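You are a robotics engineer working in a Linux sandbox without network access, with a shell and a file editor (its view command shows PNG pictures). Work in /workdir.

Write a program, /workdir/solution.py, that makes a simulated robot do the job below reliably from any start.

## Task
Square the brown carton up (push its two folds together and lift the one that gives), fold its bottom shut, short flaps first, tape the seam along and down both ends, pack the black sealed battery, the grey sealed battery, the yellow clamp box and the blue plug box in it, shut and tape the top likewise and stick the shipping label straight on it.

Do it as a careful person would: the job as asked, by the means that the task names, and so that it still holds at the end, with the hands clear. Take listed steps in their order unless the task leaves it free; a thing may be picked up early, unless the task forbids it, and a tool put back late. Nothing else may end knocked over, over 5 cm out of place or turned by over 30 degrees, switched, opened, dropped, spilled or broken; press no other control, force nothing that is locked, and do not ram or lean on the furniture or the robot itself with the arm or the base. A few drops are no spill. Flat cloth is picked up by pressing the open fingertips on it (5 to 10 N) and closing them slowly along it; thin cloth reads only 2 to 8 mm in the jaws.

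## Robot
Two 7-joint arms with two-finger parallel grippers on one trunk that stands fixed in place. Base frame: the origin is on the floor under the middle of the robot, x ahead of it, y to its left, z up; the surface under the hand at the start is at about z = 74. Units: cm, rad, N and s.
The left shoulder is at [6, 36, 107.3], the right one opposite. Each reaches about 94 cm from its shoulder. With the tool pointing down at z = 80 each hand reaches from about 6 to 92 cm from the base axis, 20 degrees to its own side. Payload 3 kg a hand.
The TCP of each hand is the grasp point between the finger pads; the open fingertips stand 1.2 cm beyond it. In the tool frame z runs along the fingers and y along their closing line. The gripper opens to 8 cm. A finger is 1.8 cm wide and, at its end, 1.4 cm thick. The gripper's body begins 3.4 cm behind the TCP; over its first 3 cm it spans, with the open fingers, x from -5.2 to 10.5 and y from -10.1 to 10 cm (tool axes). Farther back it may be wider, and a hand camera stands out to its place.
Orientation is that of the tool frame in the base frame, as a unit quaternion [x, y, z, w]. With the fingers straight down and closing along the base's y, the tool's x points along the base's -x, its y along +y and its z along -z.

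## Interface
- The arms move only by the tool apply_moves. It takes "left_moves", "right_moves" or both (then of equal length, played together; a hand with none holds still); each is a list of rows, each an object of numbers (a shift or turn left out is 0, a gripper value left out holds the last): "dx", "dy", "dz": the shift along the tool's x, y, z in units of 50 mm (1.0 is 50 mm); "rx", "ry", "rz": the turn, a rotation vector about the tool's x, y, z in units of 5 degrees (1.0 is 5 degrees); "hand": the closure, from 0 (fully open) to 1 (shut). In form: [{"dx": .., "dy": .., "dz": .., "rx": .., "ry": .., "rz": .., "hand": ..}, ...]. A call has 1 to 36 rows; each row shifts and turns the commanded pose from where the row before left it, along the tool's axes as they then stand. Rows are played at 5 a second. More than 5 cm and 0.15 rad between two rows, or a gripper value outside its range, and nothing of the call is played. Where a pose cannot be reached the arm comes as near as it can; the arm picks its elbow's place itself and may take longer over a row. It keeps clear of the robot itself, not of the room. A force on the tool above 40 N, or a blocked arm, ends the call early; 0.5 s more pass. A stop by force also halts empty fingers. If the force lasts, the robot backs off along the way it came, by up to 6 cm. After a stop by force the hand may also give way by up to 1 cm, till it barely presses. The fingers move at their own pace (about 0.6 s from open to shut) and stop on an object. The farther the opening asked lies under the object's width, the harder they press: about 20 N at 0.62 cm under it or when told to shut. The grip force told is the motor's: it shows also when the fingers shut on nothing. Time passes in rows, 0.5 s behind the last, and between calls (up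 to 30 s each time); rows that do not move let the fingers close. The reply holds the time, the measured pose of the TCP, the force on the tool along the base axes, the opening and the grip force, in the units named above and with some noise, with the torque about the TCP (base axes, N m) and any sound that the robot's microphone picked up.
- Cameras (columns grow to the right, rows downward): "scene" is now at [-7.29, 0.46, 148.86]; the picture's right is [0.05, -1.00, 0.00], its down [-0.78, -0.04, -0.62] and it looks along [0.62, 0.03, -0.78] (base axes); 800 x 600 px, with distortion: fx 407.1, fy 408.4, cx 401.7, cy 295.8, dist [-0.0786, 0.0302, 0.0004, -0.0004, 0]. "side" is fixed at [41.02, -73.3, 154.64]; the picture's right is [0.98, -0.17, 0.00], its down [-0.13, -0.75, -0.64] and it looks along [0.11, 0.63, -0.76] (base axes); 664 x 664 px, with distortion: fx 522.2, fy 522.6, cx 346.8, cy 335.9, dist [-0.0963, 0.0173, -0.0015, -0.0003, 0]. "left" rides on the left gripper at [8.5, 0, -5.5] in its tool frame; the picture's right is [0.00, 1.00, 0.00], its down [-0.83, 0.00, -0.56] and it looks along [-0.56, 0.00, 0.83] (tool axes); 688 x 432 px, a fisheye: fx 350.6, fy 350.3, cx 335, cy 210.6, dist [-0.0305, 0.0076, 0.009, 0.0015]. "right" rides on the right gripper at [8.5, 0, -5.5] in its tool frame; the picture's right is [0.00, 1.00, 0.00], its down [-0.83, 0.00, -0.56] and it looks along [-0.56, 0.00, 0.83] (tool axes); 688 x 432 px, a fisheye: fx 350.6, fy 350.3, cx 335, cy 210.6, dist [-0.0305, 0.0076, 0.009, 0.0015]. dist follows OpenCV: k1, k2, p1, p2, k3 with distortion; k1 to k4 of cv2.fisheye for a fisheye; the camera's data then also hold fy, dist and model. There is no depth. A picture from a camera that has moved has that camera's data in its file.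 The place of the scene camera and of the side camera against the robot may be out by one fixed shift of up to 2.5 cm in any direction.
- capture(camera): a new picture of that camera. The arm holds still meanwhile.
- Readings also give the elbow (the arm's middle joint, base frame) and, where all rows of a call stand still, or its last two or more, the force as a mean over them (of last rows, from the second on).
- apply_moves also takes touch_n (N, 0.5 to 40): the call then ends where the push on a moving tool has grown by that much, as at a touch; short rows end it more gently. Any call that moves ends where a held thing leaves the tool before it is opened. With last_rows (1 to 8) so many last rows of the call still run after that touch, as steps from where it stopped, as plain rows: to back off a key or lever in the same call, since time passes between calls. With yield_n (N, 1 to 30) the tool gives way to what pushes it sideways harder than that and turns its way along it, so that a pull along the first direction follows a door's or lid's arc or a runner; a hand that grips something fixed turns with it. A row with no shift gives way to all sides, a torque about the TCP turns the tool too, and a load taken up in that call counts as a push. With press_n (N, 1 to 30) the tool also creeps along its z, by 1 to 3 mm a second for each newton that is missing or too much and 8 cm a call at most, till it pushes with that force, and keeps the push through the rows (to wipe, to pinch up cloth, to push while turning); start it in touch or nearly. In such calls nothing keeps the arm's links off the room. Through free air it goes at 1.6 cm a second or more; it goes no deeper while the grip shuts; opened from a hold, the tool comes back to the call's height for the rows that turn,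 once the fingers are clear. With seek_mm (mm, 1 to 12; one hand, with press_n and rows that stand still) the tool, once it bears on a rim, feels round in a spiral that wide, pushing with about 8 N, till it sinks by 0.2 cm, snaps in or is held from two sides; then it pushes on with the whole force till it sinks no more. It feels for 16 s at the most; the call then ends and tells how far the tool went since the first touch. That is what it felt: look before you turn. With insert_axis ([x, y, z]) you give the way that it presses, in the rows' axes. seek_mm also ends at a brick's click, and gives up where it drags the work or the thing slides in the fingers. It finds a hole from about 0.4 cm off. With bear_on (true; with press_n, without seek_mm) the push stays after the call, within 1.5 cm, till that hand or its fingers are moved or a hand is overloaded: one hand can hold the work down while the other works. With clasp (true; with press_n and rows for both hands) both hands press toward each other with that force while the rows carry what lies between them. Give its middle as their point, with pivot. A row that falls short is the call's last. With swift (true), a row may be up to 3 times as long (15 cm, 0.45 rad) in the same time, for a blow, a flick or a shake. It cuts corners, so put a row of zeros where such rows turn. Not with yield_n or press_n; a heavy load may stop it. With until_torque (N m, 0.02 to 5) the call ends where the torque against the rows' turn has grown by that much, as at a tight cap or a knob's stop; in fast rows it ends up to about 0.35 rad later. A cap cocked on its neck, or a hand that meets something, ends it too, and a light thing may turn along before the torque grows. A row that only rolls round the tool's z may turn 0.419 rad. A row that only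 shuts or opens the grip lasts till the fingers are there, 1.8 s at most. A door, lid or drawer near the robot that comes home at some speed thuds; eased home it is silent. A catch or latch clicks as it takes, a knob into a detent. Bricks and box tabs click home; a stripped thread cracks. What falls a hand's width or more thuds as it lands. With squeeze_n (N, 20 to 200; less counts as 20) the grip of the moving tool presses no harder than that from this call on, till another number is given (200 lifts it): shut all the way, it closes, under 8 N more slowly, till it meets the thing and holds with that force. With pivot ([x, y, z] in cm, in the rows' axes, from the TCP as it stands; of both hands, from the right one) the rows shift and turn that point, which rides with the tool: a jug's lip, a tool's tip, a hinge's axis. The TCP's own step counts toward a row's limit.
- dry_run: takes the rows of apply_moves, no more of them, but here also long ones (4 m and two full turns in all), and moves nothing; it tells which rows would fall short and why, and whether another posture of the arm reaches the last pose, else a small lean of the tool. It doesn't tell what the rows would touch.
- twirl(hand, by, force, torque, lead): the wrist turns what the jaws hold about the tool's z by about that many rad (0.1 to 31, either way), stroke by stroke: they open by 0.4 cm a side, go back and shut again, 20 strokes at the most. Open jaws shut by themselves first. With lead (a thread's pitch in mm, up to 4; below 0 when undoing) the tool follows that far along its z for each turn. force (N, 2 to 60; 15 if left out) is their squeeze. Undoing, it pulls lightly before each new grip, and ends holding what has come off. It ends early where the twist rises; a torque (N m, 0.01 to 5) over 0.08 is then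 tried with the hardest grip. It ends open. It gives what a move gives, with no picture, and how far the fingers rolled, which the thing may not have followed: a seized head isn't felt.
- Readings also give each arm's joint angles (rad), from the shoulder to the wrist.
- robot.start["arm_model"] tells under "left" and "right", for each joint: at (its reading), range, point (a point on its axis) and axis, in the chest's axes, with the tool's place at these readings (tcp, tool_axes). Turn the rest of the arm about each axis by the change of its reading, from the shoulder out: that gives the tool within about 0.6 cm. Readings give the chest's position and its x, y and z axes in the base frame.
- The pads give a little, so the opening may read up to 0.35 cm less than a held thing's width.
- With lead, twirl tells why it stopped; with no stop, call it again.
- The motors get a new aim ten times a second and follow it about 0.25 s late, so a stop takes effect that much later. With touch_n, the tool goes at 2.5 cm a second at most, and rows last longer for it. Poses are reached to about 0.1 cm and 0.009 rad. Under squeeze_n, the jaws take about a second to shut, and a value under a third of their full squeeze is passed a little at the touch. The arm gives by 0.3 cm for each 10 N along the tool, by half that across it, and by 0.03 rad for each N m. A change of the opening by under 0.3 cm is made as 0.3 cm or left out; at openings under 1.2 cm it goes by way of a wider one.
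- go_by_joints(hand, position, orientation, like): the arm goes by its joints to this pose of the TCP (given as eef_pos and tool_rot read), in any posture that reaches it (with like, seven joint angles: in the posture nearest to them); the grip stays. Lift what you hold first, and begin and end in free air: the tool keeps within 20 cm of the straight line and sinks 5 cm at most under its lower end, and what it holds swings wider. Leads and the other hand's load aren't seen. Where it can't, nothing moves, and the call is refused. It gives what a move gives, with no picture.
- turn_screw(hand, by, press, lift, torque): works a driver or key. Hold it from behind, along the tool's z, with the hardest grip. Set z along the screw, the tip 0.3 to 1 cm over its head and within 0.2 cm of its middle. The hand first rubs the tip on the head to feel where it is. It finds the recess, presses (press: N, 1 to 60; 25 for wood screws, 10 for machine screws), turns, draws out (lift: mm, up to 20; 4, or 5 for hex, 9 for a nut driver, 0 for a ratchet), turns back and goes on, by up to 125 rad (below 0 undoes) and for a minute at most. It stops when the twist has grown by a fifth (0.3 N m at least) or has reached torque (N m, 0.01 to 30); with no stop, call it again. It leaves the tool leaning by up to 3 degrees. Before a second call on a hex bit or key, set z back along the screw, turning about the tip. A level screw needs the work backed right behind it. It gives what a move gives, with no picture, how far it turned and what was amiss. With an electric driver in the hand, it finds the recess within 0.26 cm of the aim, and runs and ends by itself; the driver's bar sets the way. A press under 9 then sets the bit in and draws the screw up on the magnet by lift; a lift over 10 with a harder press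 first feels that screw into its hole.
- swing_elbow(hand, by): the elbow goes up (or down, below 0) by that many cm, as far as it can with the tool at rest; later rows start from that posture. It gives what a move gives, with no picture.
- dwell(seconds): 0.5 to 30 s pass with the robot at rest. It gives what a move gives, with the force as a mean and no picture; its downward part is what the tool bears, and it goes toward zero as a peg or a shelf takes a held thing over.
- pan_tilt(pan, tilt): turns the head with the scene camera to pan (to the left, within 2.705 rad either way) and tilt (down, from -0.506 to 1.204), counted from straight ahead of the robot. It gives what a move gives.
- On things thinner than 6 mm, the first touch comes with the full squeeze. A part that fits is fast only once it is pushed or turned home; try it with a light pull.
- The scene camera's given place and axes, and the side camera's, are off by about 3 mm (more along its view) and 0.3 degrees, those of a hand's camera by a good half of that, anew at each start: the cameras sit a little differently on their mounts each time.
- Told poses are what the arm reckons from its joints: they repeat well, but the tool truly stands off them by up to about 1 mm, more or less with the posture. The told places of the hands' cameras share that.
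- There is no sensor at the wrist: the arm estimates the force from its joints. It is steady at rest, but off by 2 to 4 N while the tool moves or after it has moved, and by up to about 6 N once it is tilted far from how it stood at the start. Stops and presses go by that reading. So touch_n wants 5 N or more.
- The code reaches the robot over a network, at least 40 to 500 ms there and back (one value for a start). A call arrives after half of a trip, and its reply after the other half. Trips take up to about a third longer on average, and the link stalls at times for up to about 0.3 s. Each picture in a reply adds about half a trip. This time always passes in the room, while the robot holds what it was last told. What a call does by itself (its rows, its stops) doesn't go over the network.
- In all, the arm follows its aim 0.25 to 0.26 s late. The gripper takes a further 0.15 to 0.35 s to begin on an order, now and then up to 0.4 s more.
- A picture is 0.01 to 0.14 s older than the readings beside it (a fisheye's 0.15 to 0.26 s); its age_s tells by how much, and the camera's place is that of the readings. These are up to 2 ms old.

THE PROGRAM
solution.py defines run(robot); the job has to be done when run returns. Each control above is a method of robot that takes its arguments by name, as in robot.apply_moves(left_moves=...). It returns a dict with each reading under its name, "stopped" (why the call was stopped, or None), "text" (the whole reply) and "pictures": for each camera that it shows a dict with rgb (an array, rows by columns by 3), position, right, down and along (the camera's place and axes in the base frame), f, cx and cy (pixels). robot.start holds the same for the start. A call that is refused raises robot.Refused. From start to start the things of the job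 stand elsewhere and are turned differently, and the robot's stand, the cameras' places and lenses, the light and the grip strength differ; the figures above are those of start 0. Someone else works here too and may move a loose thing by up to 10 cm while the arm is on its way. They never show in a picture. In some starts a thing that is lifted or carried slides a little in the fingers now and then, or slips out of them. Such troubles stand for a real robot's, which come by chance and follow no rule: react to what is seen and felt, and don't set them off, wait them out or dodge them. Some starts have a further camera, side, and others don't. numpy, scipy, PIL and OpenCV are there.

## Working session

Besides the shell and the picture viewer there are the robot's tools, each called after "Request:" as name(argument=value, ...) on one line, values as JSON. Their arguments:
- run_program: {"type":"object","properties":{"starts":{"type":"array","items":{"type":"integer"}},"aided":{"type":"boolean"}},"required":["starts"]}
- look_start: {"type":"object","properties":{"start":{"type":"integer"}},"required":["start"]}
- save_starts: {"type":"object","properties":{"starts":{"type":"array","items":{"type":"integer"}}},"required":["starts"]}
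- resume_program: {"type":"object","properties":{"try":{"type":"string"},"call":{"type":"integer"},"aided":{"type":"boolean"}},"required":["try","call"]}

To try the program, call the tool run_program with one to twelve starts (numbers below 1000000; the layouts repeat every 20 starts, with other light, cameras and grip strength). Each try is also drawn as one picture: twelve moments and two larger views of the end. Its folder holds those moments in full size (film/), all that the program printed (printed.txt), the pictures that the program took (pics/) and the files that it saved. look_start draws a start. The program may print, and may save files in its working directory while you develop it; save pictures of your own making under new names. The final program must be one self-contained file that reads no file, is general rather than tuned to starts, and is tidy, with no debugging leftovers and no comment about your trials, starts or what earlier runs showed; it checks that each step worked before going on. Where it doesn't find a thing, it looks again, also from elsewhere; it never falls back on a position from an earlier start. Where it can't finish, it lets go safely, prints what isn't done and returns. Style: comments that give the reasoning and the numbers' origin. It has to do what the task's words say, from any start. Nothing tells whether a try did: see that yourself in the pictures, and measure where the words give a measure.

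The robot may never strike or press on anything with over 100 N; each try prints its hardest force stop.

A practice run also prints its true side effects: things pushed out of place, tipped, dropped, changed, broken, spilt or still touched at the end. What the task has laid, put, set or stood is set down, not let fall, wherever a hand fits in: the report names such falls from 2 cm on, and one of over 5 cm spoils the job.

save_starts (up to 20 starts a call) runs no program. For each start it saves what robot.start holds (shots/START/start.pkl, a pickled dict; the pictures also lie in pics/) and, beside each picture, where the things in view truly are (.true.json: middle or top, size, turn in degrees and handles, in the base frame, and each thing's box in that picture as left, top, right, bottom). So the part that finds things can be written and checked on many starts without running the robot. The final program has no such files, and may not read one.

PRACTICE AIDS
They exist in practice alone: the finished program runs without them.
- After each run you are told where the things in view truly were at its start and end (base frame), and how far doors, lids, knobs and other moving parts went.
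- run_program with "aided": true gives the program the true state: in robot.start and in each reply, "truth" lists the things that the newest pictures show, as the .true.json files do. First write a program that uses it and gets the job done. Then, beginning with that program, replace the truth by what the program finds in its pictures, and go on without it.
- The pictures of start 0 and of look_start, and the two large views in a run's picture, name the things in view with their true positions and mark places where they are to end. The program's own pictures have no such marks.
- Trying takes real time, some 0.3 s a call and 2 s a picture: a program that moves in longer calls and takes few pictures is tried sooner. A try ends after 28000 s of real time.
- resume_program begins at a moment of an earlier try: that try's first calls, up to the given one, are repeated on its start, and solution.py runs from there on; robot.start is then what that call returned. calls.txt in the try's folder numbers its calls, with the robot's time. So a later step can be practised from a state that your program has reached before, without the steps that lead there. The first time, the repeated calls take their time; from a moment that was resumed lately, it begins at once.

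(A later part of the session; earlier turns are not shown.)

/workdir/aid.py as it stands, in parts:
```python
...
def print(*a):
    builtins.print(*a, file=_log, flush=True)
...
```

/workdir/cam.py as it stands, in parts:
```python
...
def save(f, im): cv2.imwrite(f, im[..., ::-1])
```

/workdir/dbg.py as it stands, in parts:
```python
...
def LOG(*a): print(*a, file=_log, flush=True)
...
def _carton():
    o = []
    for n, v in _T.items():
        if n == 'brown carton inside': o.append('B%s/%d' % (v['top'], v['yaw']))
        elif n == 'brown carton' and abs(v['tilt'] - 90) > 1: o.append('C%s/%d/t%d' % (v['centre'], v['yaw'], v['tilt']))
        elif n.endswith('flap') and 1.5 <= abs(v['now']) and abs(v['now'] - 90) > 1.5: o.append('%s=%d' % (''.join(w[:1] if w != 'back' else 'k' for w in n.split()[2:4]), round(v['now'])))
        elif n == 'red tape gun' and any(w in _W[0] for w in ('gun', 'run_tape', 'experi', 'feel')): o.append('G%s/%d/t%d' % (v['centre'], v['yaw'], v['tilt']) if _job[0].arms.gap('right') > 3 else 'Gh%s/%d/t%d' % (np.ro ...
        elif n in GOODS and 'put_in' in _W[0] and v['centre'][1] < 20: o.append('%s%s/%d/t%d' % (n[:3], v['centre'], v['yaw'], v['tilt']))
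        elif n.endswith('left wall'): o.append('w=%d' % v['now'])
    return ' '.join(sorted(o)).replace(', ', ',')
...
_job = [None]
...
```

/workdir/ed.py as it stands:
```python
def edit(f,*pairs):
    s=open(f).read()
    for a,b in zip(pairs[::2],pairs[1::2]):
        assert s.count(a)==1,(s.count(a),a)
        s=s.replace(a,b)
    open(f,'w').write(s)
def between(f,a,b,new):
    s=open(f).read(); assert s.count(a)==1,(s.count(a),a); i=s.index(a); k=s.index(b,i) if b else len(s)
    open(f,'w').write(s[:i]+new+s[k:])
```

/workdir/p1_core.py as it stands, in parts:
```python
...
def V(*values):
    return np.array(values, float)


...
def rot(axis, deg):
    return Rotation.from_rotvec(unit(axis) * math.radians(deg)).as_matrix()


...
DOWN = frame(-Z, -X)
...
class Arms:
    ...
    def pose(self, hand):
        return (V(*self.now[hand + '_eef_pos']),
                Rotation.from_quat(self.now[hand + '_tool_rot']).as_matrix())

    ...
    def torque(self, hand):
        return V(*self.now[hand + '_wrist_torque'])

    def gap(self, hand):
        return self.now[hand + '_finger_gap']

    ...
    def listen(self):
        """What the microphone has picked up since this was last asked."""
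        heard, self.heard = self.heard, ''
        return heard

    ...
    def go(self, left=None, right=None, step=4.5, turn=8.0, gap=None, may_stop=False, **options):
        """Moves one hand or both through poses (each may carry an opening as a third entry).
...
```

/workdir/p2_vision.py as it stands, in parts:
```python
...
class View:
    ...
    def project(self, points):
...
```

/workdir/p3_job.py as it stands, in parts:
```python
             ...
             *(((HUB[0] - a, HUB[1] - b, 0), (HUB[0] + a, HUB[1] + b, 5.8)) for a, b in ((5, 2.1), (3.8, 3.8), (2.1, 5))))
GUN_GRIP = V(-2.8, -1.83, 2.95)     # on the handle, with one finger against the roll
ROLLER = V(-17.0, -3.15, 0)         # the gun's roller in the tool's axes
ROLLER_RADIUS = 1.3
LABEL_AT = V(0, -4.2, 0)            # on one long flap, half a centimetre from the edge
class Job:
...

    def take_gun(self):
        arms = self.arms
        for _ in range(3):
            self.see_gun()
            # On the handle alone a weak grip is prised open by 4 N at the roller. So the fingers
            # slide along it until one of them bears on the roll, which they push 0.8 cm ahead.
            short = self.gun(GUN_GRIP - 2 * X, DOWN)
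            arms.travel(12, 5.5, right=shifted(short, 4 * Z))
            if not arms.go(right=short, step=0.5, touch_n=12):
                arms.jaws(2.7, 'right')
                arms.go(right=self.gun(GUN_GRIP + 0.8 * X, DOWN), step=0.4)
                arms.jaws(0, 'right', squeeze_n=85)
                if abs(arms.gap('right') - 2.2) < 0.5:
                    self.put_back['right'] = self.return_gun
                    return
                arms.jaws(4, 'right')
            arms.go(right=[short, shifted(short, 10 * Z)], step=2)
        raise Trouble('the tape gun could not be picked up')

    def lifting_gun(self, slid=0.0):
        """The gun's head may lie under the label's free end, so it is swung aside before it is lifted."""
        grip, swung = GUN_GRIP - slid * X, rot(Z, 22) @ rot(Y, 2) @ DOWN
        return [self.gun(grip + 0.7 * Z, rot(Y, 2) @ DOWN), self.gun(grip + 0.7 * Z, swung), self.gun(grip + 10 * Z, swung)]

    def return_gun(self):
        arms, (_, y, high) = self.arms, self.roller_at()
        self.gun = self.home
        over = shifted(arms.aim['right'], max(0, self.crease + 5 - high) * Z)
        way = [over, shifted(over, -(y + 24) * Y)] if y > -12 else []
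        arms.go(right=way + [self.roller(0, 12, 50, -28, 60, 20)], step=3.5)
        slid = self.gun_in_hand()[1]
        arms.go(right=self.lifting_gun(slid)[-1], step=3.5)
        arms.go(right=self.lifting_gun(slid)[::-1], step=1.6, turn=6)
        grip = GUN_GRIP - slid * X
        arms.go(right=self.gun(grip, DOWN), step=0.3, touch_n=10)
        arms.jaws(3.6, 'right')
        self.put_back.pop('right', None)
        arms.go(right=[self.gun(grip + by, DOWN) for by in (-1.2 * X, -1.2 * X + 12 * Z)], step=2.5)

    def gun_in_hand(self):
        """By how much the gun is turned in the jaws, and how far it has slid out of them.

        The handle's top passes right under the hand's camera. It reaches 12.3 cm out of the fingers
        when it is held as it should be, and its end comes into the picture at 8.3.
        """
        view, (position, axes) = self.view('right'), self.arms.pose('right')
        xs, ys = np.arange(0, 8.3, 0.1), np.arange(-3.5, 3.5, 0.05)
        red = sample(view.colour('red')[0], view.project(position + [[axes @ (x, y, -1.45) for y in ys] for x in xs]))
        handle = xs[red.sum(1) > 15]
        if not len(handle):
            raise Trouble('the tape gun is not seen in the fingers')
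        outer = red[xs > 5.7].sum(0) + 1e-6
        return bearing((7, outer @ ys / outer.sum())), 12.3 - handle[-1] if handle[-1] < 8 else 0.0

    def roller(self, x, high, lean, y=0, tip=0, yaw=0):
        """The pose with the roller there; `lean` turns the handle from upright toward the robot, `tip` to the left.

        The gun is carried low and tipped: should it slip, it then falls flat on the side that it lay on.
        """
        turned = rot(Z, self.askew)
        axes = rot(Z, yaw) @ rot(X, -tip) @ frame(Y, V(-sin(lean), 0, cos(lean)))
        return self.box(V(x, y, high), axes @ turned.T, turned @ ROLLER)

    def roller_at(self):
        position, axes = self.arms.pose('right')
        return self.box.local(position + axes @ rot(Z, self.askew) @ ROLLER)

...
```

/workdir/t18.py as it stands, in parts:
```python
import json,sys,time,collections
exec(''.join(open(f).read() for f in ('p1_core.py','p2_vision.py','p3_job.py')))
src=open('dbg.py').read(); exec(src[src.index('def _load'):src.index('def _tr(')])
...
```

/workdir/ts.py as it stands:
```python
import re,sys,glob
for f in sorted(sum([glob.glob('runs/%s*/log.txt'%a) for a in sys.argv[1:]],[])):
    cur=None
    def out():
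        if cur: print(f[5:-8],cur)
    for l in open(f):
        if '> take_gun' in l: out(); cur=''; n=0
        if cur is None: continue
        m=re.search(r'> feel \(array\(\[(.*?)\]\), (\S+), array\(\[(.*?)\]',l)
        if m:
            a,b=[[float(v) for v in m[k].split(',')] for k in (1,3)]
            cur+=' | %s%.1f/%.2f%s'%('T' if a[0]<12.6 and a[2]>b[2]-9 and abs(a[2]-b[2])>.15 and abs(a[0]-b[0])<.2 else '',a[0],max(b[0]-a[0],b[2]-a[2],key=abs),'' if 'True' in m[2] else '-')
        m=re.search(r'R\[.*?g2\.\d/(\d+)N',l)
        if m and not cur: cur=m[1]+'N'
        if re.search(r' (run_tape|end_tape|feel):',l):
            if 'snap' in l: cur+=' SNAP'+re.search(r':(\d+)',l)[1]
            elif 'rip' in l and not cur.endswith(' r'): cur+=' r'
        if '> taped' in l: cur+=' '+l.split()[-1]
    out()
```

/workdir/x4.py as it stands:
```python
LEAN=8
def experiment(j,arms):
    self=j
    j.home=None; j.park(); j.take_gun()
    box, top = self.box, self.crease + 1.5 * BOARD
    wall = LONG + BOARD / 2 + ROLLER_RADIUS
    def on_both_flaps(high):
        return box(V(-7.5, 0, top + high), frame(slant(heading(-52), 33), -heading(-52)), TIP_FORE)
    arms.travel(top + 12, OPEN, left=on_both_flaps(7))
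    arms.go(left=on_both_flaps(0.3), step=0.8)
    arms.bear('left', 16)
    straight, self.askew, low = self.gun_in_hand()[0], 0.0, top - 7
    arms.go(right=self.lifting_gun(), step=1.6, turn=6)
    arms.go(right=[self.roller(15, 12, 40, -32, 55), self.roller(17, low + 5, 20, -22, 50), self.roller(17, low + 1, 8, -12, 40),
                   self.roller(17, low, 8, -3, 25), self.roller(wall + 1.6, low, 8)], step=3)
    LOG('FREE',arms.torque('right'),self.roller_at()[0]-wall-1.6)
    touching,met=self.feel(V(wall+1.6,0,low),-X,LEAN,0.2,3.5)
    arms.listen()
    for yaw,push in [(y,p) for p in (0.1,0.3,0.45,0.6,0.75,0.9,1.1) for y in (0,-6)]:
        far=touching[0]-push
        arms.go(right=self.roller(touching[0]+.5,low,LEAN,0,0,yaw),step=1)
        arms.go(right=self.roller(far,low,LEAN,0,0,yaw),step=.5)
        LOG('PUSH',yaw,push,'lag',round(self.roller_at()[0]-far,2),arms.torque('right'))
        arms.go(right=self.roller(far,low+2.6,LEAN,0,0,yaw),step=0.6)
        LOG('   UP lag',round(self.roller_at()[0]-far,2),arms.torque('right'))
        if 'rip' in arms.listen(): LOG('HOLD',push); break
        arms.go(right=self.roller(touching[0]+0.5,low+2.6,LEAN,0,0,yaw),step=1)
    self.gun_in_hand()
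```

```bash
cd /workdir && python3 - <<'E'
s=open('x4.py').read()
s=s[:s.index("    LOG('FREE'")].replace('LEAN=8','LEAN=-33')+'''    arms.go(right=self.roller(wall+1.6,low,LEAN))
    LOG('FREE',arms.torque('right'),self.roller_at()[0]-wall-1.6)
    arms.listen()
    for k,far in enumerate((13.3,12.9,12.5,12.1,11.7)):
        arms.go(right=self.roller(far,low-2+k*1.2,LEAN),step=.4)
        LOG('PUSH',far,'lag',round(self.roller_at()[0]-far,2),arms.torque('right'),arms.gap('right'),arms.listen())
    arms.go(right=self.roller(far,low+5,LEAN),step=0.6)
    LOG('   UP lag',round(self.roller_at()[0]-far,2),arms.torque('right'),arms.listen())
    self.gun_in_hand()
'''
s=s.replace("self.roller(wall+1.6,low,LEAN))","self.roller(wall+1.6,low-2,LEAN))")
open('x4.py','w').write(s)
E
./mk x=x4.py 098_start116 4
```

```text
try 098_start116 call 131
```

Request:
resume_program(try="098_start116", call=131, aided=true)

```text
start 116: the program ran to its end; ended at 362 s after 23 calls; force stops 0; side effects: pk carton back bottom is still touched; pk carton front bottom is still touched; pk gun is still touched; picture: runs/104_start116/film.png
truly, at the start (base frame, cm): brown carton middle [51.6, 8.9, 74.2], turned -57.0 degrees; black sealed battery middle [45.4, 43.0, 76.9], turned -89.0 degrees; brown carton inside top [47.8, 6.5, 82.8], turned -57.0 degrees; grey sealed battery middle [73.4, 20.7, 76.9], turned 62.0 degrees; yellow clamp box middle [75.2, 6.4, 76.0], turned -44.0 degrees; blue plug box middle [69.4, 36.3, 76.2], turned -73.0 degrees; shipping label middle [71.3, -21.8, 81.5], turned -90.0 degrees; brown carton back bottom flap middle [52.9, -10.5, 75.2], turned to 0.0 degrees (shut 90.0, open 0.0); brown carton back wall middle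 [60.8, -5.4, 75.2], turned to 178.0 degrees (shut 90.0, open 0.0); brown carton front bottom flap middle [43.7, 3.8, 74.2], turned to 0.0 degrees (shut 90.0, open 0.0); brown carton left bottom flap middle [42.1, 7.0, 74.9], turned to 0.0 degrees (shut 90.0, open 0.0); brown carton left wall middle [49.7, 11.9, 74.9], turned to 2.0 degrees (shut 90.0, open 0.0); brown carton back top flap middle [68.7, -0.3, 75.2], turned to 0.0 degrees (shut 90.0, open 0.0); red tape gun middle [49.5, -35.6, 76.9], turned 35.0 degrees; brown carton front top flap middle [59.5, 14.0, 74.2], turned to 0.0 degrees (shut 90.0, open 0.0); brown carton left top flap middle [57.2, 16.7, 74.9], turned to 0.0 degrees (shut 90.0, open 0.0)
truly, at the end (base frame, cm): brown carton middle [52.3, 15.7, 87.6], turned 180.0 degrees; black sealed battery middle [74.1, 44.0, 76.9], turned 0.0 degrees; grey sealed battery middle [62.4, 49.9, 76.9], turned 180.0 degrees; yellow clamp box middle [52.1, 50.9, 76.0], turned 0.0 degrees; blue plug box middle [73.0, 31.8, 76.2], turned -90.0 degrees; shipping label middle [71.3, -21.8, 81.5], turned -90.0 degrees; brown carton right bottom flap middle [44.2, 6.9, 92.3], turned to 90.0 degrees (shut 90.0, open 0.0); red tape gun middle [76.0, 7.5, 100.0], turned 171.0 degrees; brown carton right wall middle [39.9, 7.0, 87.6], turned to 88.7 degrees (shut 90.0, open 0.0); brown carton back bottom flap middle [51.9, 2.6, 92.7], turned to 90.3 degrees (shut 90.0, open 0.0); brown carton front bottom flap middle [52.3, 11.3, 92.7], turned to 90.3 degrees (shut 90.0, open 0.0); brown carton back wall middle [51.9, -1.7, 87.6], turned to 91.3 degrees (shut 90.0, open 0.0); brown carton left bottom flap middle [60.0, 7.0, 92.3], turned to 90.0 degrees (shut 90.0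, open 0.0); brown carton right top flap middle [39.9, 7.0, 78.6], turned to -0.0 degrees (shut 90.0, open 0.0); brown carton left wall middle [64.3, 6.9, 87.6], turned to 88.7 degrees (shut 90.0, open 0.0); brown carton back top flap middle [51.9, -1.5, 78.3], turned to 2.1 degrees (shut 90.0, open 0.0)
truly, parts that move: brown carton back bottom flap turns from 90 (shut) to 0 (open) degrees: 0 at the start, 0 to 90.3 on the way, 90.3 at the end; brown carton back wall turns from 90 (shut) to 0 (open) degrees: 178 at the start, 91.2 to 178 on the way, 91.3 at the end; brown carton front bottom flap turns from 90 (shut) to 0 (open) degrees: 0 at the start, 0 to 90.3 on the way, 90.3 at the end; brown carton left bottom flap turns from 90 (shut) to 0 (open) degrees: 0 at the start, 0 to 90 on the way, 90 at the end; brown carton left wall turns from 90 (shut) to 0 (open) degrees: 2 at the start, 2 to 88.8 on the way, 88.7 at the end; brown carton back top flap turns from 90 (shut) to 0 (open) degrees: 0 at the start, 0 to 2.1 on the way, 2.1 at the end; brown carton front top flap turns from 90 (shut) to 0 (open) degrees: 0 at the start, 0 to 1.9 on the way, 1.9 at the end; brown carton left top flap turns from 90 (shut) to 0 (open) degrees: 0 at the start, 0 to 0 on the way, 0 at the end
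```

```bash
cd /workdir && ./lx 'FREE'
```

```text
runs/104_start116
FREE [ 0.11 -0.41 -0.2 ] 0.09250325096765577
 354.7 experiment:1353 R[77.1,7.4,96.4] F[3,0,-5] g2.2/20N Gh[-0.0,0.0,0.1]/176/t92 
PUSH 13.3 lag 0.28 [ 0.32 -0.9 -0.15] 2.23 
 356.1 experiment:1353 R[76.8,7.4,97.6] F[4,1,-5] g2.3/21N Gh[-0.0,0.1,0.1]/175/t92 
PUSH 12.9 lag 0.36 [ 0.26 -1. -0.19] 2.28 
 357.5 experiment:1353 R[76.4,7.4,98.8] F[3,2,-5] g2.3/21N 
PUSH 12.5 lag 0.45 [ 0.28 -1.04 -0.24] 2.32 
 358.9 experiment:1353 R[76.0,7.4,100.0] F[5,1,-6] g2.4/21N Gh[0.1,0.2,0.1]/174/t92 
PUSH 12.1 lag 0.45 [ 0.35 -1.11 -0.13] 2.37 
 360.4 experiment:1353 R[75.6,7.3,101.3] F[4,2,-6] g2.4/21N Gh[0.0,0.3,0.2]/171/t93 
PUSH 11.7 lag 0.47 [ 0.29 -1.15 -0.22] 2.42 
 361.8 experiment:1355 R[75.6,7.3,103.5] F[4,1,-6] g2.4/21N Gh[0.1,0.3,0.2]/171/t93 
 UP lag 0.45 [ 0.34 -1.01 -0.2 ] 
 361.8 gun_in_han:876 PIC ['right']
 > gun_in_hand [-8.9 0. ]
```

```bash
cd /workdir && ls runs/104_start116/pics | grep png | tr '\n' ' '; python3 - <<'E'
from PIL import Image
import glob
fs=sorted(glob.glob('runs/104_start116/pics/*right.png'))[-2:]
o=Image.new('RGB',(1376,432))
for k,f in enumerate(fs): o.paste(Image.open(f),(688*k,0))
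o.save('v/a.png')
E
```

```text
171_right.png 181_right.png 192_right.png 
```

View /workdir/v/a.png

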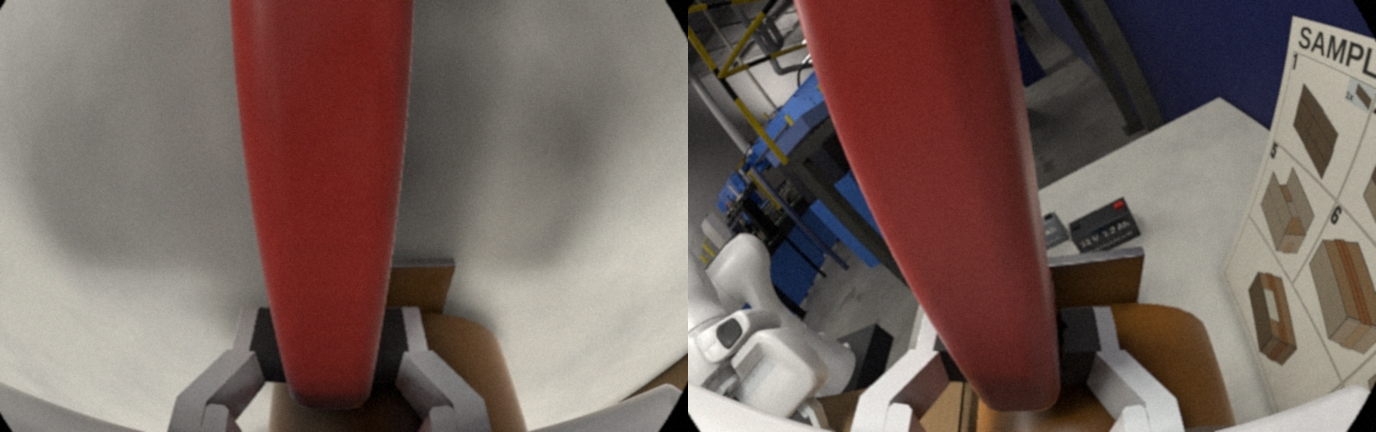

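```bash
cd /workdir && cp p3_job.py v/p3_before_slant.py && cat > /tmp/e.py <<'E'
from ed import *
edit('p3_job.py',
"""GUN_GRIP = V(-2.8, -1.83, 2.95)     # on the handle, with one finger against the roll
ROLLER = V(-17.0, -3.15, 0)         # the gun's roller in the tool's axes
""","""GUN_GRIP = V(-2.45, -1.83, 2.95)    # on the handle, with one finger against the roll
GUN_SLANT = rot(Y, -10)             # of the tool, so that it is the finger's end that bears on the roll
ROLLER = V(-16.65, -3.15, 0)        # the gun's roller in the axes of a tool without that slant
""",
"short = self.gun(GUN_GRIP - 2 * X, DOWN)","short = self.on_handle(-2.3 * X)",
"arms.go(right=self.gun(GUN_GRIP + 0.8 * X, DOWN), step=0.4)","arms.go(right=self.on_handle(0.8 * X), step=0.4)",
"""    def take_gun(self):
""","""    def on_handle(self, off, turn=np.eye(3)):
        return self.gun(GUN_GRIP + off, turn @ DOWN @ GUN_SLANT)

    def take_gun(self):
""",
"""        grip, swung = GUN_GRIP - slid * X, rot(Z, 22) @ rot(Y, 2) @ DOWN
        return [self.gun(grip + 0.7 * Z, rot(Y, 2) @ DOWN), self.gun(grip + 0.7 * Z, swung), self.gun(grip + 10 * Z, swung)]
""","""        return [self.on_handle(V(-slid, 0, high), rot(Z, swing) @ rot(Y, 2)) for high, swing in ((0.7, 0), (0.7, 22), (10, 22))]
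""",
"""        grip = GUN_GRIP - slid * X
        arms.go(right=self.gun(grip, DOWN), step=0.3, touch_n=10)
""","""        arms.go(right=self.on_handle(-slid * X), step=0.3, touch_n=10)
""",
"[self.gun(grip + by, DOWN) for by in (-1.2 * X, -1.2 * X + 12 * Z)]","[self.on_handle(V(-slid - 1.2, 0, high)) for high in (0, 12)]",
"view.project(position + [[axes @ (x, y, -1.45)","view.project(position + [[axes @ GUN_SLANT.T @ (x, y, -1.45)",
"return self.box(V(x, y, high), axes @ turned.T, turned @ ROLLER)","return self.box(V(x, y, high), axes @ turned.T @ GUN_SLANT, GUN_SLANT.T @ turned @ ROLLER)",
"position + axes @ rot(Z, self.askew) @ ROLLER","position + axes @ GUN_SLANT.T @ rot(Z, self.askew) @ ROLLER")
s=open('dbg.py').read().replace("@ _job[0].arms.pose('right')[1] + V(2.8, -1.83, 0)","@ _job[0].arms.pose('right')[1] @ GUN_SLANT.T - V(GUN_GRIP[0], 1.83, 0)"); open('dbg.py','w').write(s)
s=open('x4.py').read().replace('LEAN=-33','LEAN=8').replace('(13.3,12.9,12.5,12.1,11.7)','(13.3,13.0,12.7,12.4,12.1,11.7)').replace('k*1.2','k*1.0'); open('x4.py','w').write(s)
E
PYTHONPATH=. python3 /tmp/e.py; python3 - <<'E'
exec(open('p1_core.py').read())
print((DOWN@rot(Y,-10))[:,2])
E
./mk x=x4.py 098_start116 4
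```

```text
[ 0.17364818  0.         -0.98480775]
try 098_start116 call 131
```

Request:
resume_program(try="098_start116", call=131, aided=true)

```text
start 116: the program ran to its end; ended at 362 s after 24 calls; force stops 0; side effects: pk carton back bottom is still touched; pk carton front bottom is still touched; pk gun is still touched; picture: runs/105_start116/film.png
truly, at the start (base frame, cm): brown carton middle [51.6, 8.9, 74.2], turned -57.0 degrees; black sealed battery middle [45.4, 43.0, 76.9], turned -89.0 degrees; brown carton inside top [47.8, 6.5, 82.8], turned -57.0 degrees; grey sealed battery middle [73.4, 20.7, 76.9], turned 62.0 degrees; yellow clamp box middle [75.2, 6.4, 76.0], turned -44.0 degrees; blue plug box middle [69.4, 36.3, 76.2], turned -73.0 degrees; shipping label middle [71.3, -21.8, 81.5], turned -90.0 degrees; brown carton back bottom flap middle [52.9, -10.5, 75.2], turned to 0.0 degrees (shut 90.0, open 0.0); brown carton back wall middle [60.8, -5.4, 75.2], turned to 178.0 degrees (shut 90.0, open 0.0); brown carton front bottom flap middle [43.7, 3.8, 74.2], turned to 0.0 degrees (shut 90.0, open 0.0); brown carton left bottom flap middle [42.1, 7.0, 74.9], turned to 0.0 degrees (shut 90.0, open 0.0); brown carton left wall middle [49.7, 11.9, 74.9], turned to 2.0 degrees (shut 90.0, open 0.0); brown carton back top flap middle [68.7, -0.3, 75.2], turned to 0.0 degrees (shut 90.0, open 0.0); red tape gun middle [49.5, -35.6, 76.9], turned 35.0 degrees; brown carton front top flap middle [59.5, 14.0, 74.2], turned to 0.0 degrees (shut 90.0, open 0.0); brown carton left top flap middle [57.2, 16.7, 74.9], turned to 0.0 degrees (shut 90.0, open 0.0)
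truly, at the end (base frame, cm): brown carton middle [52.3, 15.6, 87.6], turned 180.0 degrees; black sealed battery middle [74.1, 44.0, 76.9], turned 0.0 degrees; brown carton inside top [52.3, 6.9, 92.1], turned 180.0 degrees; grey sealed battery middle [62.4, 49.9, 76.9], turned 180.0 degrees; yellow clamp box middle [52.1, 50.9, 76.0], turned 0.0 degrees; blue plug box middle [73.0, 31.8, 76.2], turned -90.0 degrees; shipping label middle [71.3, -21.8, 81.5], turned -90.0 degrees; brown carton right bottom flap middle [44.2, 6.9, 92.3], turned to 90.0 degrees (shut 90.0, open 0.0); red tape gun middle [67.0, 7.4, 105.4], turned -7.0 degrees; brown carton right wall middle [39.9, 7.0, 87.6], turned to 88.7 degrees (shut 90.0, open 0.0); brown carton back bottom flap middle [51.9, 2.6, 92.7], turned to 90.3 degrees (shut 90.0, open 0.0); brown carton front bottom flap middle [52.3, 11.3, 92.7], turned to 90.3 degrees (shut 90.0, open 0.0); brown carton back wall middle [51.9, -1.7, 87.6], turned to 91.3 degrees (shut 90.0, open 0.0); brown carton left bottom flap middle [59.9, 7.0, 92.3], turned to 90.0 degrees (shut 90.0, open 0.0); brown carton right top flap middle [39.9, 7.0, 78.6], turned to -0.0 degrees (shut 90.0, open 0.0); brown carton back top flap middle [51.9, -1.6, 78.3], turned to 2.3 degrees (shut 90.0, open 0.0)
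truly, parts that move: brown carton back bottom flap turns from 90 (shut) to 0 (open) degrees: 0 at the start, 0 to 90.3 on the way, 90.3 at the end; brown carton back wall turns from 90 (shut) to 0 (open) degrees: 178 at the start, 91.2 to 178 on the way, 91.3 at the end; brown carton front bottom flap turns from 90 (shut) to 0 (open) degrees: 0 at the start, 0 to 90.3 on the way, 90.3 at the end; brown carton left bottom flap turns from 90 (shut) to 0 (open) degrees: 0 at the start, 0 to 90 on the way, 90 at the end; brown carton left wall turns from 90 (shut) to 0 (open) degrees: 2 at the start, 2 to 88.8 on the way, 88.7 at the end; brown carton back top flap turns from 90 (shut) to 0 (open) degrees: 0 at the start, 0 to 2.3 on the way, 2.3 at the end; brown carton front top flap turns from 90 (shut) to 0 (open) degrees: 0 at the start, 0 to 1.9 on the way, 1.9 at the end; brown carton left top flap turns from 90 (shut) to 0 (open) degrees: 0 at the start, 0 to 0 on the way, 0 at the end
```

```bash
cd /workdir && ./lx 'take_gun' 
```

```text
runs/105_start116
 327.9 take_gun:842 R[46.8,-39.9,80.9] F[-0,0,-0] g5.5 G[49.5,-35.6,76.9]/35/t0 fb=53 ft=2 lb=88 rb=88 
 330.1 take_gun:843 R[46.9,-39.7,77.0] F[-0,-1,0] g5.5 
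 331.3 take_gun:844 L[42.0,42.1,110.0] F[0,-2,-0] g8.0 R[46.9,-39.7,77.0] F[-0,-1,1] g2.7 Gh[-2.0,0.1,0.1]/35/t0 fb=53 ft=2 lb=88 rb=88 
 333.6 take_gun:845 R[49.5,-38.0,77.0] F[-1,-1,-0] g2.7 Gh[-0.3,0.1,0.1]/35/t0 fb=53 ft=2 lb=88 rb=88 
 334.8 take_gun:846 L[42.0,42.1,110.0] F[0,-2,-0] g8.0 R[49.5,-38.0,77.0] F[-1,-0,-1] g2.2/20N Gh[-0.4,-0.1,0.1]/35/t0 fb=53 ft=2 lb=88 rb=88 
 > take_gun ((49.7, -35.6, 34.8 deg), '[50.8, -35.0, 76.9] 35.0 t0')
 337.4 experiment:1344 L[44.3,7.4,101.3] F[-2,-2,-0] g8.0 Gh[-0.4,-0.1,0.1]/35/t0 fb=53 kb=51 lb=88 rb=88 
 339.9 experiment:1345 L[44.4,7.4,94.8] F[-0,-2,6] g8.0 Gh[-0.4,-0.1,0.1]/35/t0 fb=86 kb=86 
 341.5 experiment:1346 L[44.5,7.1,94.3] F[-6,-1,16] g8.0 Gh[-0.4,-0.1,0.1]/35/t0 kt=2 
 341.5 gun_in_han:878 PIC ['right']
 > gun_in_hand [-1.5 0. ]
 344.6 experiment:1348 R[48.8,-38.5,86.9] F[1,-0,-5] g2.2/20N Gh[-0.4,-0.1,0.0]/56/t2 kt=2 
 351.2 experiment:1349 R[67.9,7.4,102.7] F[0,3,-4] g2.2/21N Gh[-0.3,-0.1,0.1]/15/t92 
 352.2 experiment:1351 R[67.9,7.5,100.8] F[-1,0,-4] g2.2/20N Gh[-0.4,-0.1,0.2]/15/t92 
FREE [ 0.26 -0.29 -0.16] -0.0020133978603156244
 354.0 experiment:1355 R[66.1,7.4,100.8] F[5,2,-5] g2.2/21N Gh[-0.4,-0.1,0.1]/12/t92 
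PUSH 13.3 lag 0.47 [ 0.21 -0.93 -0.02] 2.21 
 355.3 experiment:1355 R[65.8,7.4,101.8] F[4,2,-6] g2.2/20N Gh[-0.4,-0.0,0.2]/9/t92 
PUSH 13.0 lag 0.59 [ 0.32 -1.03 -0.13] 2.23 
 356.5 experiment:1355 R[65.5,7.4,102.7] F[5,1,-6] g2.2/21N Gh[-0.3,-0.0,0.1]/5/t91 
PUSH 12.7 lag 0.65 [ 0.28 -1.11 -0.14] 2.23 
 357.7 experiment:1355 R[65.3,7.4,103.9] F[4,1,-5] g2.3/21N Gh[-0.4,0.1,0.1]/1/t90 
PUSH 12.4 lag 0.66 [ 0.26 -1.08 -0.2 ] 2.28 
 359.0 experiment:1355 R[65.0,7.4,104.8] F[5,1,-6] g2.3/21N Gh[-0.3,0.1,0.1]/-2/t89 
PUSH 12.1 lag 0.72 [ 0.31 -1.06 -0.19] 2.3 
 360.2 experiment:1355 R[64.5,7.4,105.8] F[4,1,-5] g2.4/20N Gh[-0.4,0.2,0.1]/-6/t88 rip 
PUSH 11.7 lag 0.65 [ 0.3 -1.19 -0.27] 2.35 rip
 361.6 experiment:1357 R[64.6,7.4,107.8] F[5,0,-6] g2.4/20N Gh[-0.3,0.2,0.0]/-7/t88 kt=2 rip 
 UP lag 0.64 [ 0.26 -1.03 -0.2 ] rip
 361.6 gun_in_han:878 PIC ['right']
 > gun_in_hand [-4.1 0. ]
```

```bash
cd /workdir && sed -i 's/GUN_GRIP = V(-2.45, -1.83, 2.95)/GUN_GRIP = V(-2.85, -1.83, 2.95)/; s/ROLLER = V(-16.65, -3.15, 0) /ROLLER = V(-17.05, -3.15, 0) /; s/self.on_handle(-2.3 \* X)/self.on_handle(-2 * X)/' p3_job.py && python3 - <<'E'
s=open('x4.py').read()
s=s[:s.index("    arms.go(right=self.roller(wall+1.6,low-2")].replace('LEAN=8','LEAN=-20')+'''    arms.go(right=self.roller(wall+1.6,low+1,LEAN))
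    LOG('FREE',arms.torque('right'),self.roller_at()[0]-wall-1.6)
    arms.listen()
    for far in (13.2,12.7,12.2,11.7):
        arms.go(right=[self.roller(14.0,low+1,LEAN),self.roller(far,low,LEAN)],step=.4)
        LOG('PUSH',far,'lag',round(self.roller_at()[0]-far,2),arms.torque('right'),arms.gap('right'),arms.listen())
        arms.go(right=self.roller(13.5,low+2.6,LEAN),step=0.6)
        h=arms.listen()
        LOG('   UP lag',round(self.roller_at()[0]-13.5,2),arms.torque('right'),h)
        if 'rip' in h: break
        arms.go(right=self.roller(14.2,low+2.6,LEAN),step=0.6)
    self.gun_in_hand()
'''
open('x4.py','w').write(s)
E
./mk x=x4.py 098_start116 4
```

```text
try 098_start116 call 131
```

Request:
resume_program(try="098_start116", call=131, aided=true)

```text
start 116: the program ran to its end; ended at 375 s after 29 calls; force stops 0; side effects: pk carton back bottom is still touched; pk carton front bottom is still touched; pk gun is still touched; picture: runs/106_start116/film.png
truly, at the start (base frame, cm): brown carton middle [51.6, 8.9, 74.2], turned -57.0 degrees; black sealed battery middle [45.4, 43.0, 76.9], turned -89.0 degrees; brown carton inside top [47.8, 6.5, 82.8], turned -57.0 degrees; grey sealed battery middle [73.4, 20.7, 76.9], turned 62.0 degrees; yellow clamp box middle [75.2, 6.4, 76.0], turned -44.0 degrees; blue plug box middle [69.4, 36.3, 76.2], turned -73.0 degrees; shipping label middle [71.3, -21.8, 81.5], turned -90.0 degrees; brown carton back bottom flap middle [52.9, -10.5, 75.2], turned to 0.0 degrees (shut 90.0, open 0.0); brown carton back wall middle [60.8, -5.4, 75.2], turned to 178.0 degrees (shut 90.0, open 0.0); brown carton front bottom flap middle [43.7, 3.8, 74.2], turned to 0.0 degrees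 (shut 90.0, open 0.0); brown carton left bottom flap middle [42.1, 7.0, 74.9], turned to 0.0 degrees (shut 90.0, open 0.0); brown carton left wall middle [49.7, 11.9, 74.9], turned to 2.0 degrees (shut 90.0, open 0.0); brown carton back top flap middle [68.7, -0.3, 75.2], turned to 0.0 degrees (shut 90.0, open 0.0); red tape gun middle [49.5, -35.6, 76.9], turned 35.0 degrees; brown carton front top flap middle [59.5, 14.0, 74.2], turned to 0.0 degrees (shut 90.0, open 0.0); brown carton left top flap middle [57.2, 16.7, 74.9], turned to 0.0 degrees (shut 90.0, open 0.0)
truly, at the end (base frame, cm): brown carton middle [52.3, 15.6, 87.6], turned 180.0 degrees; black sealed battery middle [74.1, 44.0, 76.9], turned 0.0 degrees; brown carton inside top [52.3, 6.9, 92.1], turned 180.0 degrees; grey sealed battery middle [62.4, 49.9, 76.9], turned 180.0 degrees; yellow clamp box middle [52.1, 50.9, 76.0], turned 0.0 degrees; blue plug box middle [73.0, 31.8, 76.2], turned -90.0 degrees; shipping label middle [71.3, -21.8, 81.5], turned -90.0 degrees; brown carton right bottom flap middle [44.2, 6.8, 92.3], turned to 90.0 degrees (shut 90.0, open 0.0); red tape gun middle [75.2, 7.4, 99.4], turned -179.0 degrees; brown carton right wall middle [39.9, 6.9, 87.6], turned to 88.7 degrees (shut 90.0, open 0.0); brown carton back bottom flap middle [51.9, 2.6, 92.7], turned to 90.3 degrees (shut 90.0, open 0.0); brown carton front bottom flap middle [52.3, 11.3, 92.7], turned to 90.3 degrees (shut 90.0, open 0.0); brown carton back wall middle [51.9, -1.8, 87.6], turned to 91.3 degrees (shut 90.0, open 0.0); brown carton left bottom flap middle [60.0, 7.0, 92.3], turned to 90.0 degrees (shut 90.0, open 0.0); brown carton right top flap middle [39.9, 7.0, 78.6], turned to -0.0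 degrees (shut 90.0, open 0.0); brown carton left wall middle [64.3, 6.9, 87.6], turned to 88.7 degrees (shut 90.0, open 0.0)
truly, parts that move: brown carton back bottom flap turns from 90 (shut) to 0 (open) degrees: 0 at the start, 0 to 90.3 on the way, 90.3 at the end; brown carton back wall turns from 90 (shut) to 0 (open) degrees: 178 at the start, 91.2 to 178 on the way, 91.3 at the end; brown carton front bottom flap turns from 90 (shut) to 0 (open) degrees: 0 at the start, 0 to 90.3 on the way, 90.3 at the end; brown carton left bottom flap turns from 90 (shut) to 0 (open) degrees: 0 at the start, 0 to 90 on the way, 90 at the end; brown carton left wall turns from 90 (shut) to 0 (open) degrees: 2 at the start, 2 to 88.8 on the way, 88.7 at the end; brown carton back top flap turns from 90 (shut) to 0 (open) degrees: 0 at the start, 0 to 2.1 on the way, 2.1 at the end; brown carton front top flap turns from 90 (shut) to 0 (open) degrees: 0 at the start, 0 to 1.9 on the way, 1.9 at the end; brown carton left top flap turns from 90 (shut) to 0 (open) degrees: 0 at the start, 0 to 0 on the way, 0 at the end
```

```bash
cd /workdir && ./lx 'FREE' 
```

```text
runs/106_start116
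FREE [ 0.23 -0.34 -0.08] -0.005827792786881947
 355.0 experiment:1355 R[73.9,7.3,100.8] F[4,2,-4] g2.2/21N Gh[0.1,-0.0,0.0]/180/t90 
PUSH 13.2 lag 0.32 [ 0.29 -0.95 -0.12] 2.23 
 356.6 experiment:1357 R[74.1,7.4,103.4] F[2,1,-6] g2.2/21N Gh[0.1,0.1,-0.0]/-180/t90 
 UP lag 0.0 [ 0.35 -0.69 -0.15] 
 357.6 experiment:1361 R[74.7,7.5,103.3] F[-1,1,-5] g2.2/21N Gh[-0.0,-0.1,0.0]/180/t90 
 360.3 experiment:1355 R[73.4,7.3,100.7] F[4,1,-4] g2.3/21N Gh[0.1,0.1,-0.0]/180/t90 
PUSH 12.7 lag 0.3 [ 0.2 -0.98 -0.06] 2.3 
 361.9 experiment:1357 R[74.1,7.4,103.4] F[1,0,-6] g2.2/21N Gh[-0.1,0.0,-0.0]/180/t90 
 UP lag -0.04 [ 0.33 -0.47 -0.21] 
 363.1 experiment:1361 R[74.7,7.5,103.4] F[-1,2,-5] g2.2/21N Gh[-0.2,-0.1,0.0]/180/t90 
 365.9 experiment:1355 R[73.0,7.3,100.8] F[5,3,-4] g2.4/20N Gh[-0.1,0.2,-0.0]/-180/t90 
PUSH 12.2 lag 0.44 [ 0.3 -0.9 -0.11] 2.35 
 367.5 experiment:1357 R[74.2,7.4,103.3] F[2,1,-5] g2.2/21N Gh[-0.3,-0.0,-0.0]/-180/t90 
 UP lag 0.08 [ 0.19 -0.5 -0.22] 
 368.5 experiment:1361 R[74.8,7.5,103.3] F[-1,3,-6] g2.2/21N Gh[-0.4,-0.0,0.0]/-180/t90 
 371.6 experiment:1355 R[72.5,7.3,100.8] F[5,2,-4] g2.4/21N Gh[-0.3,0.3,0.0]/-178/t90 
PUSH 11.7 lag 0.54 [ 0.25 -0.97 -0.07] 2.42 
 373.4 experiment:1357 R[74.1,7.4,103.2] F[1,1,-6] g2.3/21N Gh[-0.5,0.0,-0.0]/-179/t90 
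 UP lag -0.01 [ 0.32 -0.46 -0.17] 
 374.4 experiment:1361 R[74.8,7.4,103.3] F[-0,2,-5] g2.2/21N Gh[-0.6,-0.1,-0.0]/-179/t90 
 374.4 gun_in_han:878 PIC ['right']
 > gun_in_hand [-0.9 0. ]
```

```bash
cd /workdir && python3 ts.py 06 070 071 072 073 074 075 076 077 078 | grep -E " (1[89]|2[0-4])N" | cut -c1-130; grep -h -o "g2\.2/[0-9]*N" runs/0[6-9]*/log.txt | head -0; for d in runs/0[6-9]*; do g=$(grep -m1 -o "g2\.2/[0-9]*N" $d/log.txt 2>/dev/null); [ -n "$g" ] && echo "${d##*start} ${g#*/}"; done | sort -n -u | tr '\n' ','
```

```text
065_start3 24N
066_start3 23N
068_start3 23N
070_start3 23N r
071_start3 24N | 14.7/0.27 | 12.5/0.70- r | 13.0/0.21 r | -11.2/-0.39- r SNAP739
072_start0 20N | 13.2/0.44 | 11.3/0.86 r | T11.8/0.28 r | -12.5/-0.19- r SNAP816 True
072_start2 21N | 13.2/0.43 | 11.2/0.86 r | T11.7/0.23 r | -12.6/-0.41- r SNAP816 True
072_start2 21N | 13.2/0.42 r | 11.0/0.88 SNAP790 r | 11.8/0.12 r | -12.5/-0.34- SNAP813 SNAP816 True
072_start3 24N | 13.5/0.42 | 11.3/0.78- r | T12.0/0.21 r | -12.3/-0.21- r SNAP816 True
072_start3 24N | 13.7/0.20 r | 11.5/0.68 SNAP790 r | T12.0/0.49 r | -12.3/-0.28- SNAP813 SNAP816 True
072_start6 24N | 13.5/0.34 | 11.4/0.83 r | T11.9/0.21 r | -12.8/-0.35 r SNAP813 True
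072_start6 24N | 13.8/-0.06 r | 12.9/0.37 SNAP790 r | 11.9/-0.22 r | -12.7/-0.52 SNAP813 SNAP813 True
073_start3 23N | 14.4/0.29 | 12.5/0.76 r | 12.8/0.17 r | -11.5/-0.37- SNAP823 True
074_start3 24N | 14.3/0.39 | 12.4/0.84 r | 12.8/0.18 r | -11.5/-0.35- SNAP834 True
075_start0 19N | 13.3/0.35 | 11.1/0.75 r | T11.7/0.22 r | -12.6/-0.28- SNAP834 False
075_start0 19N | 13.5/0.26 | 11.8/0.67 r | 11.9/0.13 r | -12.4/-0.53- r SNAP834 False
075_start0 19N | 13.1/0.43 | 10.9/0.79- r | 11.6/0.12 r SNAP823 | -12.7/-0.44- False
075_start10 20N | 13.3/0.39 | 11.1/0.78- r | 11.8/0.09 r | T-12.5/-0.39- r SNAP839 False
075_start10 20N | 13.5/0.18 | 11.3/0.57- r | 11.8/-0.16 r | -12.5/-0.44- r SNAP839 False
075_start7 21N | 13.7/0.28 | 12.1/0.69 r | 12.1/0.11 r | -12.2/-0.42 r SNAP834 True
075_start7 22N | 13.8/0.09 r | 11.7/0.54 SNAP805 r | 12.0/-0.28 r | -12.3/-0.59- SNAP834 r SNAP837 True
075_start9 20N | 13.5/0.26 | 11.5/0.71 r | 11.8/0.04 r | -12.5/-0.52- SNAP834 True
075_start9 21N
075_start9 21N | 13.2/0.42 r | 11.0/0.75- SNAP805 r | T11.8/0.24 r
075_start9 21N | 13.4/0.29 r | 11.2/0.70 SNAP805 r | 11.8/-0.04 r
076_start7 21N
077_start7 21N
077_start7 22N
077_start7 22N
078_start7 21N
0 20N,1 30N,2 20N,3 24N,4 42N,5 45N,6 24N,7 21N,8 42N,9 20N,10 21N,11 33N,12 37N,13 26N,15 36N,18 44N,24 21N,32 34N,34 21N,36 31N,37 35N,39 40N,112 30N,114 27N,116 21N,117 38N,119 23N,120 36N,130 26N,
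```

```bash
cd /workdir && grep -n "end_tape" runs/098_start112/solution.py 2>/dev/null | head -2; ls runs/098_start112; for r in 112 119; do awk '/> take_gun/{n++} n==1' runs/098_start$r/log.txt | awk '/run_tape:966/{n++} n>=1' | sed -E 's/B\[[^ ]* //; s/w=[89].//; s/J\[.*\]//; s/ +/ /g' | awk '/return_gun/{exit} {print}' | cut -c1-130; done
```

```text
1779:        self.end_tape(near - 1.9, top, straight)
1783:    def end_tape(self, start, top, straight):
calls.txt
film
film.png
log.txt
pics
pics.jsonl
printed.txt
solution.py
steps.jsonl
 390.3 run_tape:966 R[28.6,6.8,107.7] F[2,-3,4] g2.2/30N Gh[-0.1,-0.0,0.1]/0/t90 rip, rip, rip, rip 
 394.3 run_tape:966 R[20.1,6.9,101.6] F[-0,-3,-2] g2.2/29N Gh[-0.1,-0.1,0.0]/0/t90 rip 
 394.3 gun_in_han:876 PIC ['right']
 > gun_in_hand [1.6 0. ]
 395.7 end_tape:980 R[20.2,6.8,102.0] F[-2,-2,-6] g2.2/30N 
 396.7 feel:913 R[20.7,6.9,102.0] F[-2,-1,-5] g2.2/29N Gh[-0.1,-0.1,0.0]/0/t90 
 397.7 feel:913 R[21.1,6.9,101.9] F[-6,-2,-5] g2.2/29N Gh[-0.1,-0.2,0.0]/-1/t90 rip 
 398.6 feel:913 R[21.2,6.9,102.0] F[-8,-3,-4] g2.2/29N Gh[-0.1,-0.1,0.0]/-1/t90 
 399.4 feel:913 R[21.4,6.9,102.0] F[-10,-2,-4] g2.2/30N Gh[-0.1,-0.2,0.0]/-1/t90 
 > feel (array([-12.51, 0. , 18.02]), np.True_, array([-12.96, -0.05, 17.65]))
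 399.4 gun_in_han:876 PIC ['right']
 > gun_in_hand [2.1 0. ]
 401.8 end_tape:988 R[21.9,6.9,96.8] F[-7,-2,-3] g2.2/30N rip 
 404.2 end_tape:993 R[26.3,6.9,100.9] F[-6,-2,-4] g2.2/30N 
 405.0 end_tape:993 R[26.6,6.8,101.3] F[-5,-2,-6] g2.2/30N 
 405.8 end_tape:993 R[27.0,6.8,101.8] F[-4,-2,-6] g2.2/30N 
 406.6 end_tape:993 R[27.2,6.9,102.2] F[-1,-3,-6] g2.2/29N 
 407.4 end_tape:993 R[27.2,6.9,102.6] F[-1,-4,-6] g2.2/30N 
 408.2 end_tape:993 R[27.0,6.8,103.0] F[-0,-3,-6] g2.2/29N 
 410.5 end_tape:997 R[24.0,3.8,103.2] F[-0,-0,-6] g2.2/30N 
 412.7 end_tape:999 R[27.9,-8.6,95.3] F[-1,-1,-3] g2.2/30N snap 
 414.7 run_tape:970 L[46.2,24.5,101.8] F[1,-0,1] g8.0 Gh[-0.1,-0.1,0.2]/-20/t40 
 419.9 run_tape:966 R[31.5,7.4,107.8] F[-3,1,-1] g2.3/23N Gh[-0.1,0.1,0.2]/1/t90 ft=-2 rip, rip, rip, rip 
 424.2 run_tape:966 R[22.9,7.4,101.6] F[-4,1,-4] g2.2/23N Gh[-0.2,-0.1,0.2]/1/t90 ft=-2 rip 
 424.2 gun_in_han:876 PIC ['right']
 > gun_in_hand [0.1 0. ]
 425.5 end_tape:980 R[23.0,7.4,102.1] F[-3,1,-4] g2.2/23N ft=-2 
 426.5 feel:913 R[23.5,7.4,102.0] F[-4,2,-3] g2.2/23N Gh[-0.3,-0.1,0.1]/1/t90 ft=-2 
 427.6 feel:913 R[23.8,7.5,102.1] F[-8,2,-3] g2.2/24N Gh[-0.3,-0.2,0.1]/0/t90 ft=-2 rip 
 428.4 feel:913 R[24.0,7.5,102.0] F[-8,2,-4] g2.2/23N 
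 429.2 feel:913 R[24.2,7.5,102.1] F[-8,1,-3] g2.3/24N Gh[-0.4,-0.3,0.2]/0/t90 ft=-2 
 430.1 feel:913 R[24.4,7.5,102.0] F[-7,2,-4] g2.3/23N Gh[-0.4,-0.3,0.1]/0/t90 ft=-2 rip 
 431.0 feel:913 R[24.6,7.5,102.0] F[-8,2,-4] g2.3/23N Gh[-0.4,-0.4,0.1]/0/t90 ft=-2 
 431.8 feel:913 R[24.7,7.5,102.0] F[-7,2,-6] g2.3/23N 
 > feel (array([-12.27, 0. , 18.02]), np.False_, array([-12.61, 0.15, 17.77]))
 431.8 gun_in_han:876 PIC ['right']
 > gun_in_hand [4.5 0. ]
 434.4 end_tape:988 R[24.5,7.5,96.8] F[-6,1,-4] g2.4/23N ft=-2 
 436.9 end_tape:993 R[28.7,7.5,100.9] F[-8,0,-3] g2.4/24N 
 437.9 end_tape:993 R[29.0,7.5,101.3] F[-7,2,-3] g2.4/23N 
 438.7 end_tape:993 R[29.4,7.5,101.7] F[-8,2,-3] g2.4/24N 
 439.8 end_tape:993 R[29.7,7.5,102.3] F[-2,1,-4] g2.4/24N 
 440.6 end_tape:993 R[29.7,7.5,102.6] F[-2,2,-6] g2.4/24N 
 441.5 end_tape:993 R[29.5,7.5,103.0] F[-2,3,-6] g2.4/24N 
 443.7 end_tape:997 R[26.5,4.4,103.3] F[-2,3,-4] g2.3/24N 
 446.0 end_tape:999 R[30.9,-8.0,95.4] F[-1,2,-5] g2.2/24N snap 
 448.0 run_tape:970 L[49.0,25.1,101.8] F[-1,1,1] g8.0 Gh[-0.4,-0.1,0.2]/-15/t41 
```

```bash
cd /workdir && grep -n "taped:" runs/098_start112/log.txt | grep PIC; python3 - <<'E'
import json,glob
from PIL import Image
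o=Image.new('RGB',(1376,864)); k=0
for r in ('112','119'):
    d='runs/098_start%s/'%r
    P=[json.loads(l) for l in open(d+'pics.jsonl')]
    fs=[f for f in sorted(glob.glob(d+'pics/*.png'),key=lambda f:int(f.split('/')[-1].split('_')[0])) if not f.split('/')[-1].startswith('000')]
    print(len(P),len(fs))
    sel=[f for p,f in zip(P,fs) if p['at'].startswith('taped') and p['cam']==['right']]
    for f in (sel[0],sel[-1]):
        o.paste(Image.open(f),(688*(k%2),432*(k//2))); k+=1
o.save('v/a.png')
E
```

```text
241: 438.4 taped:1011 PIC ['left']
242: 438.4 taped:1011 PIC ['right']
479: 864.5 taped:1011 PIC ['left']
480: 864.5 taped:1011 PIC ['right']
62 62
88 88
```

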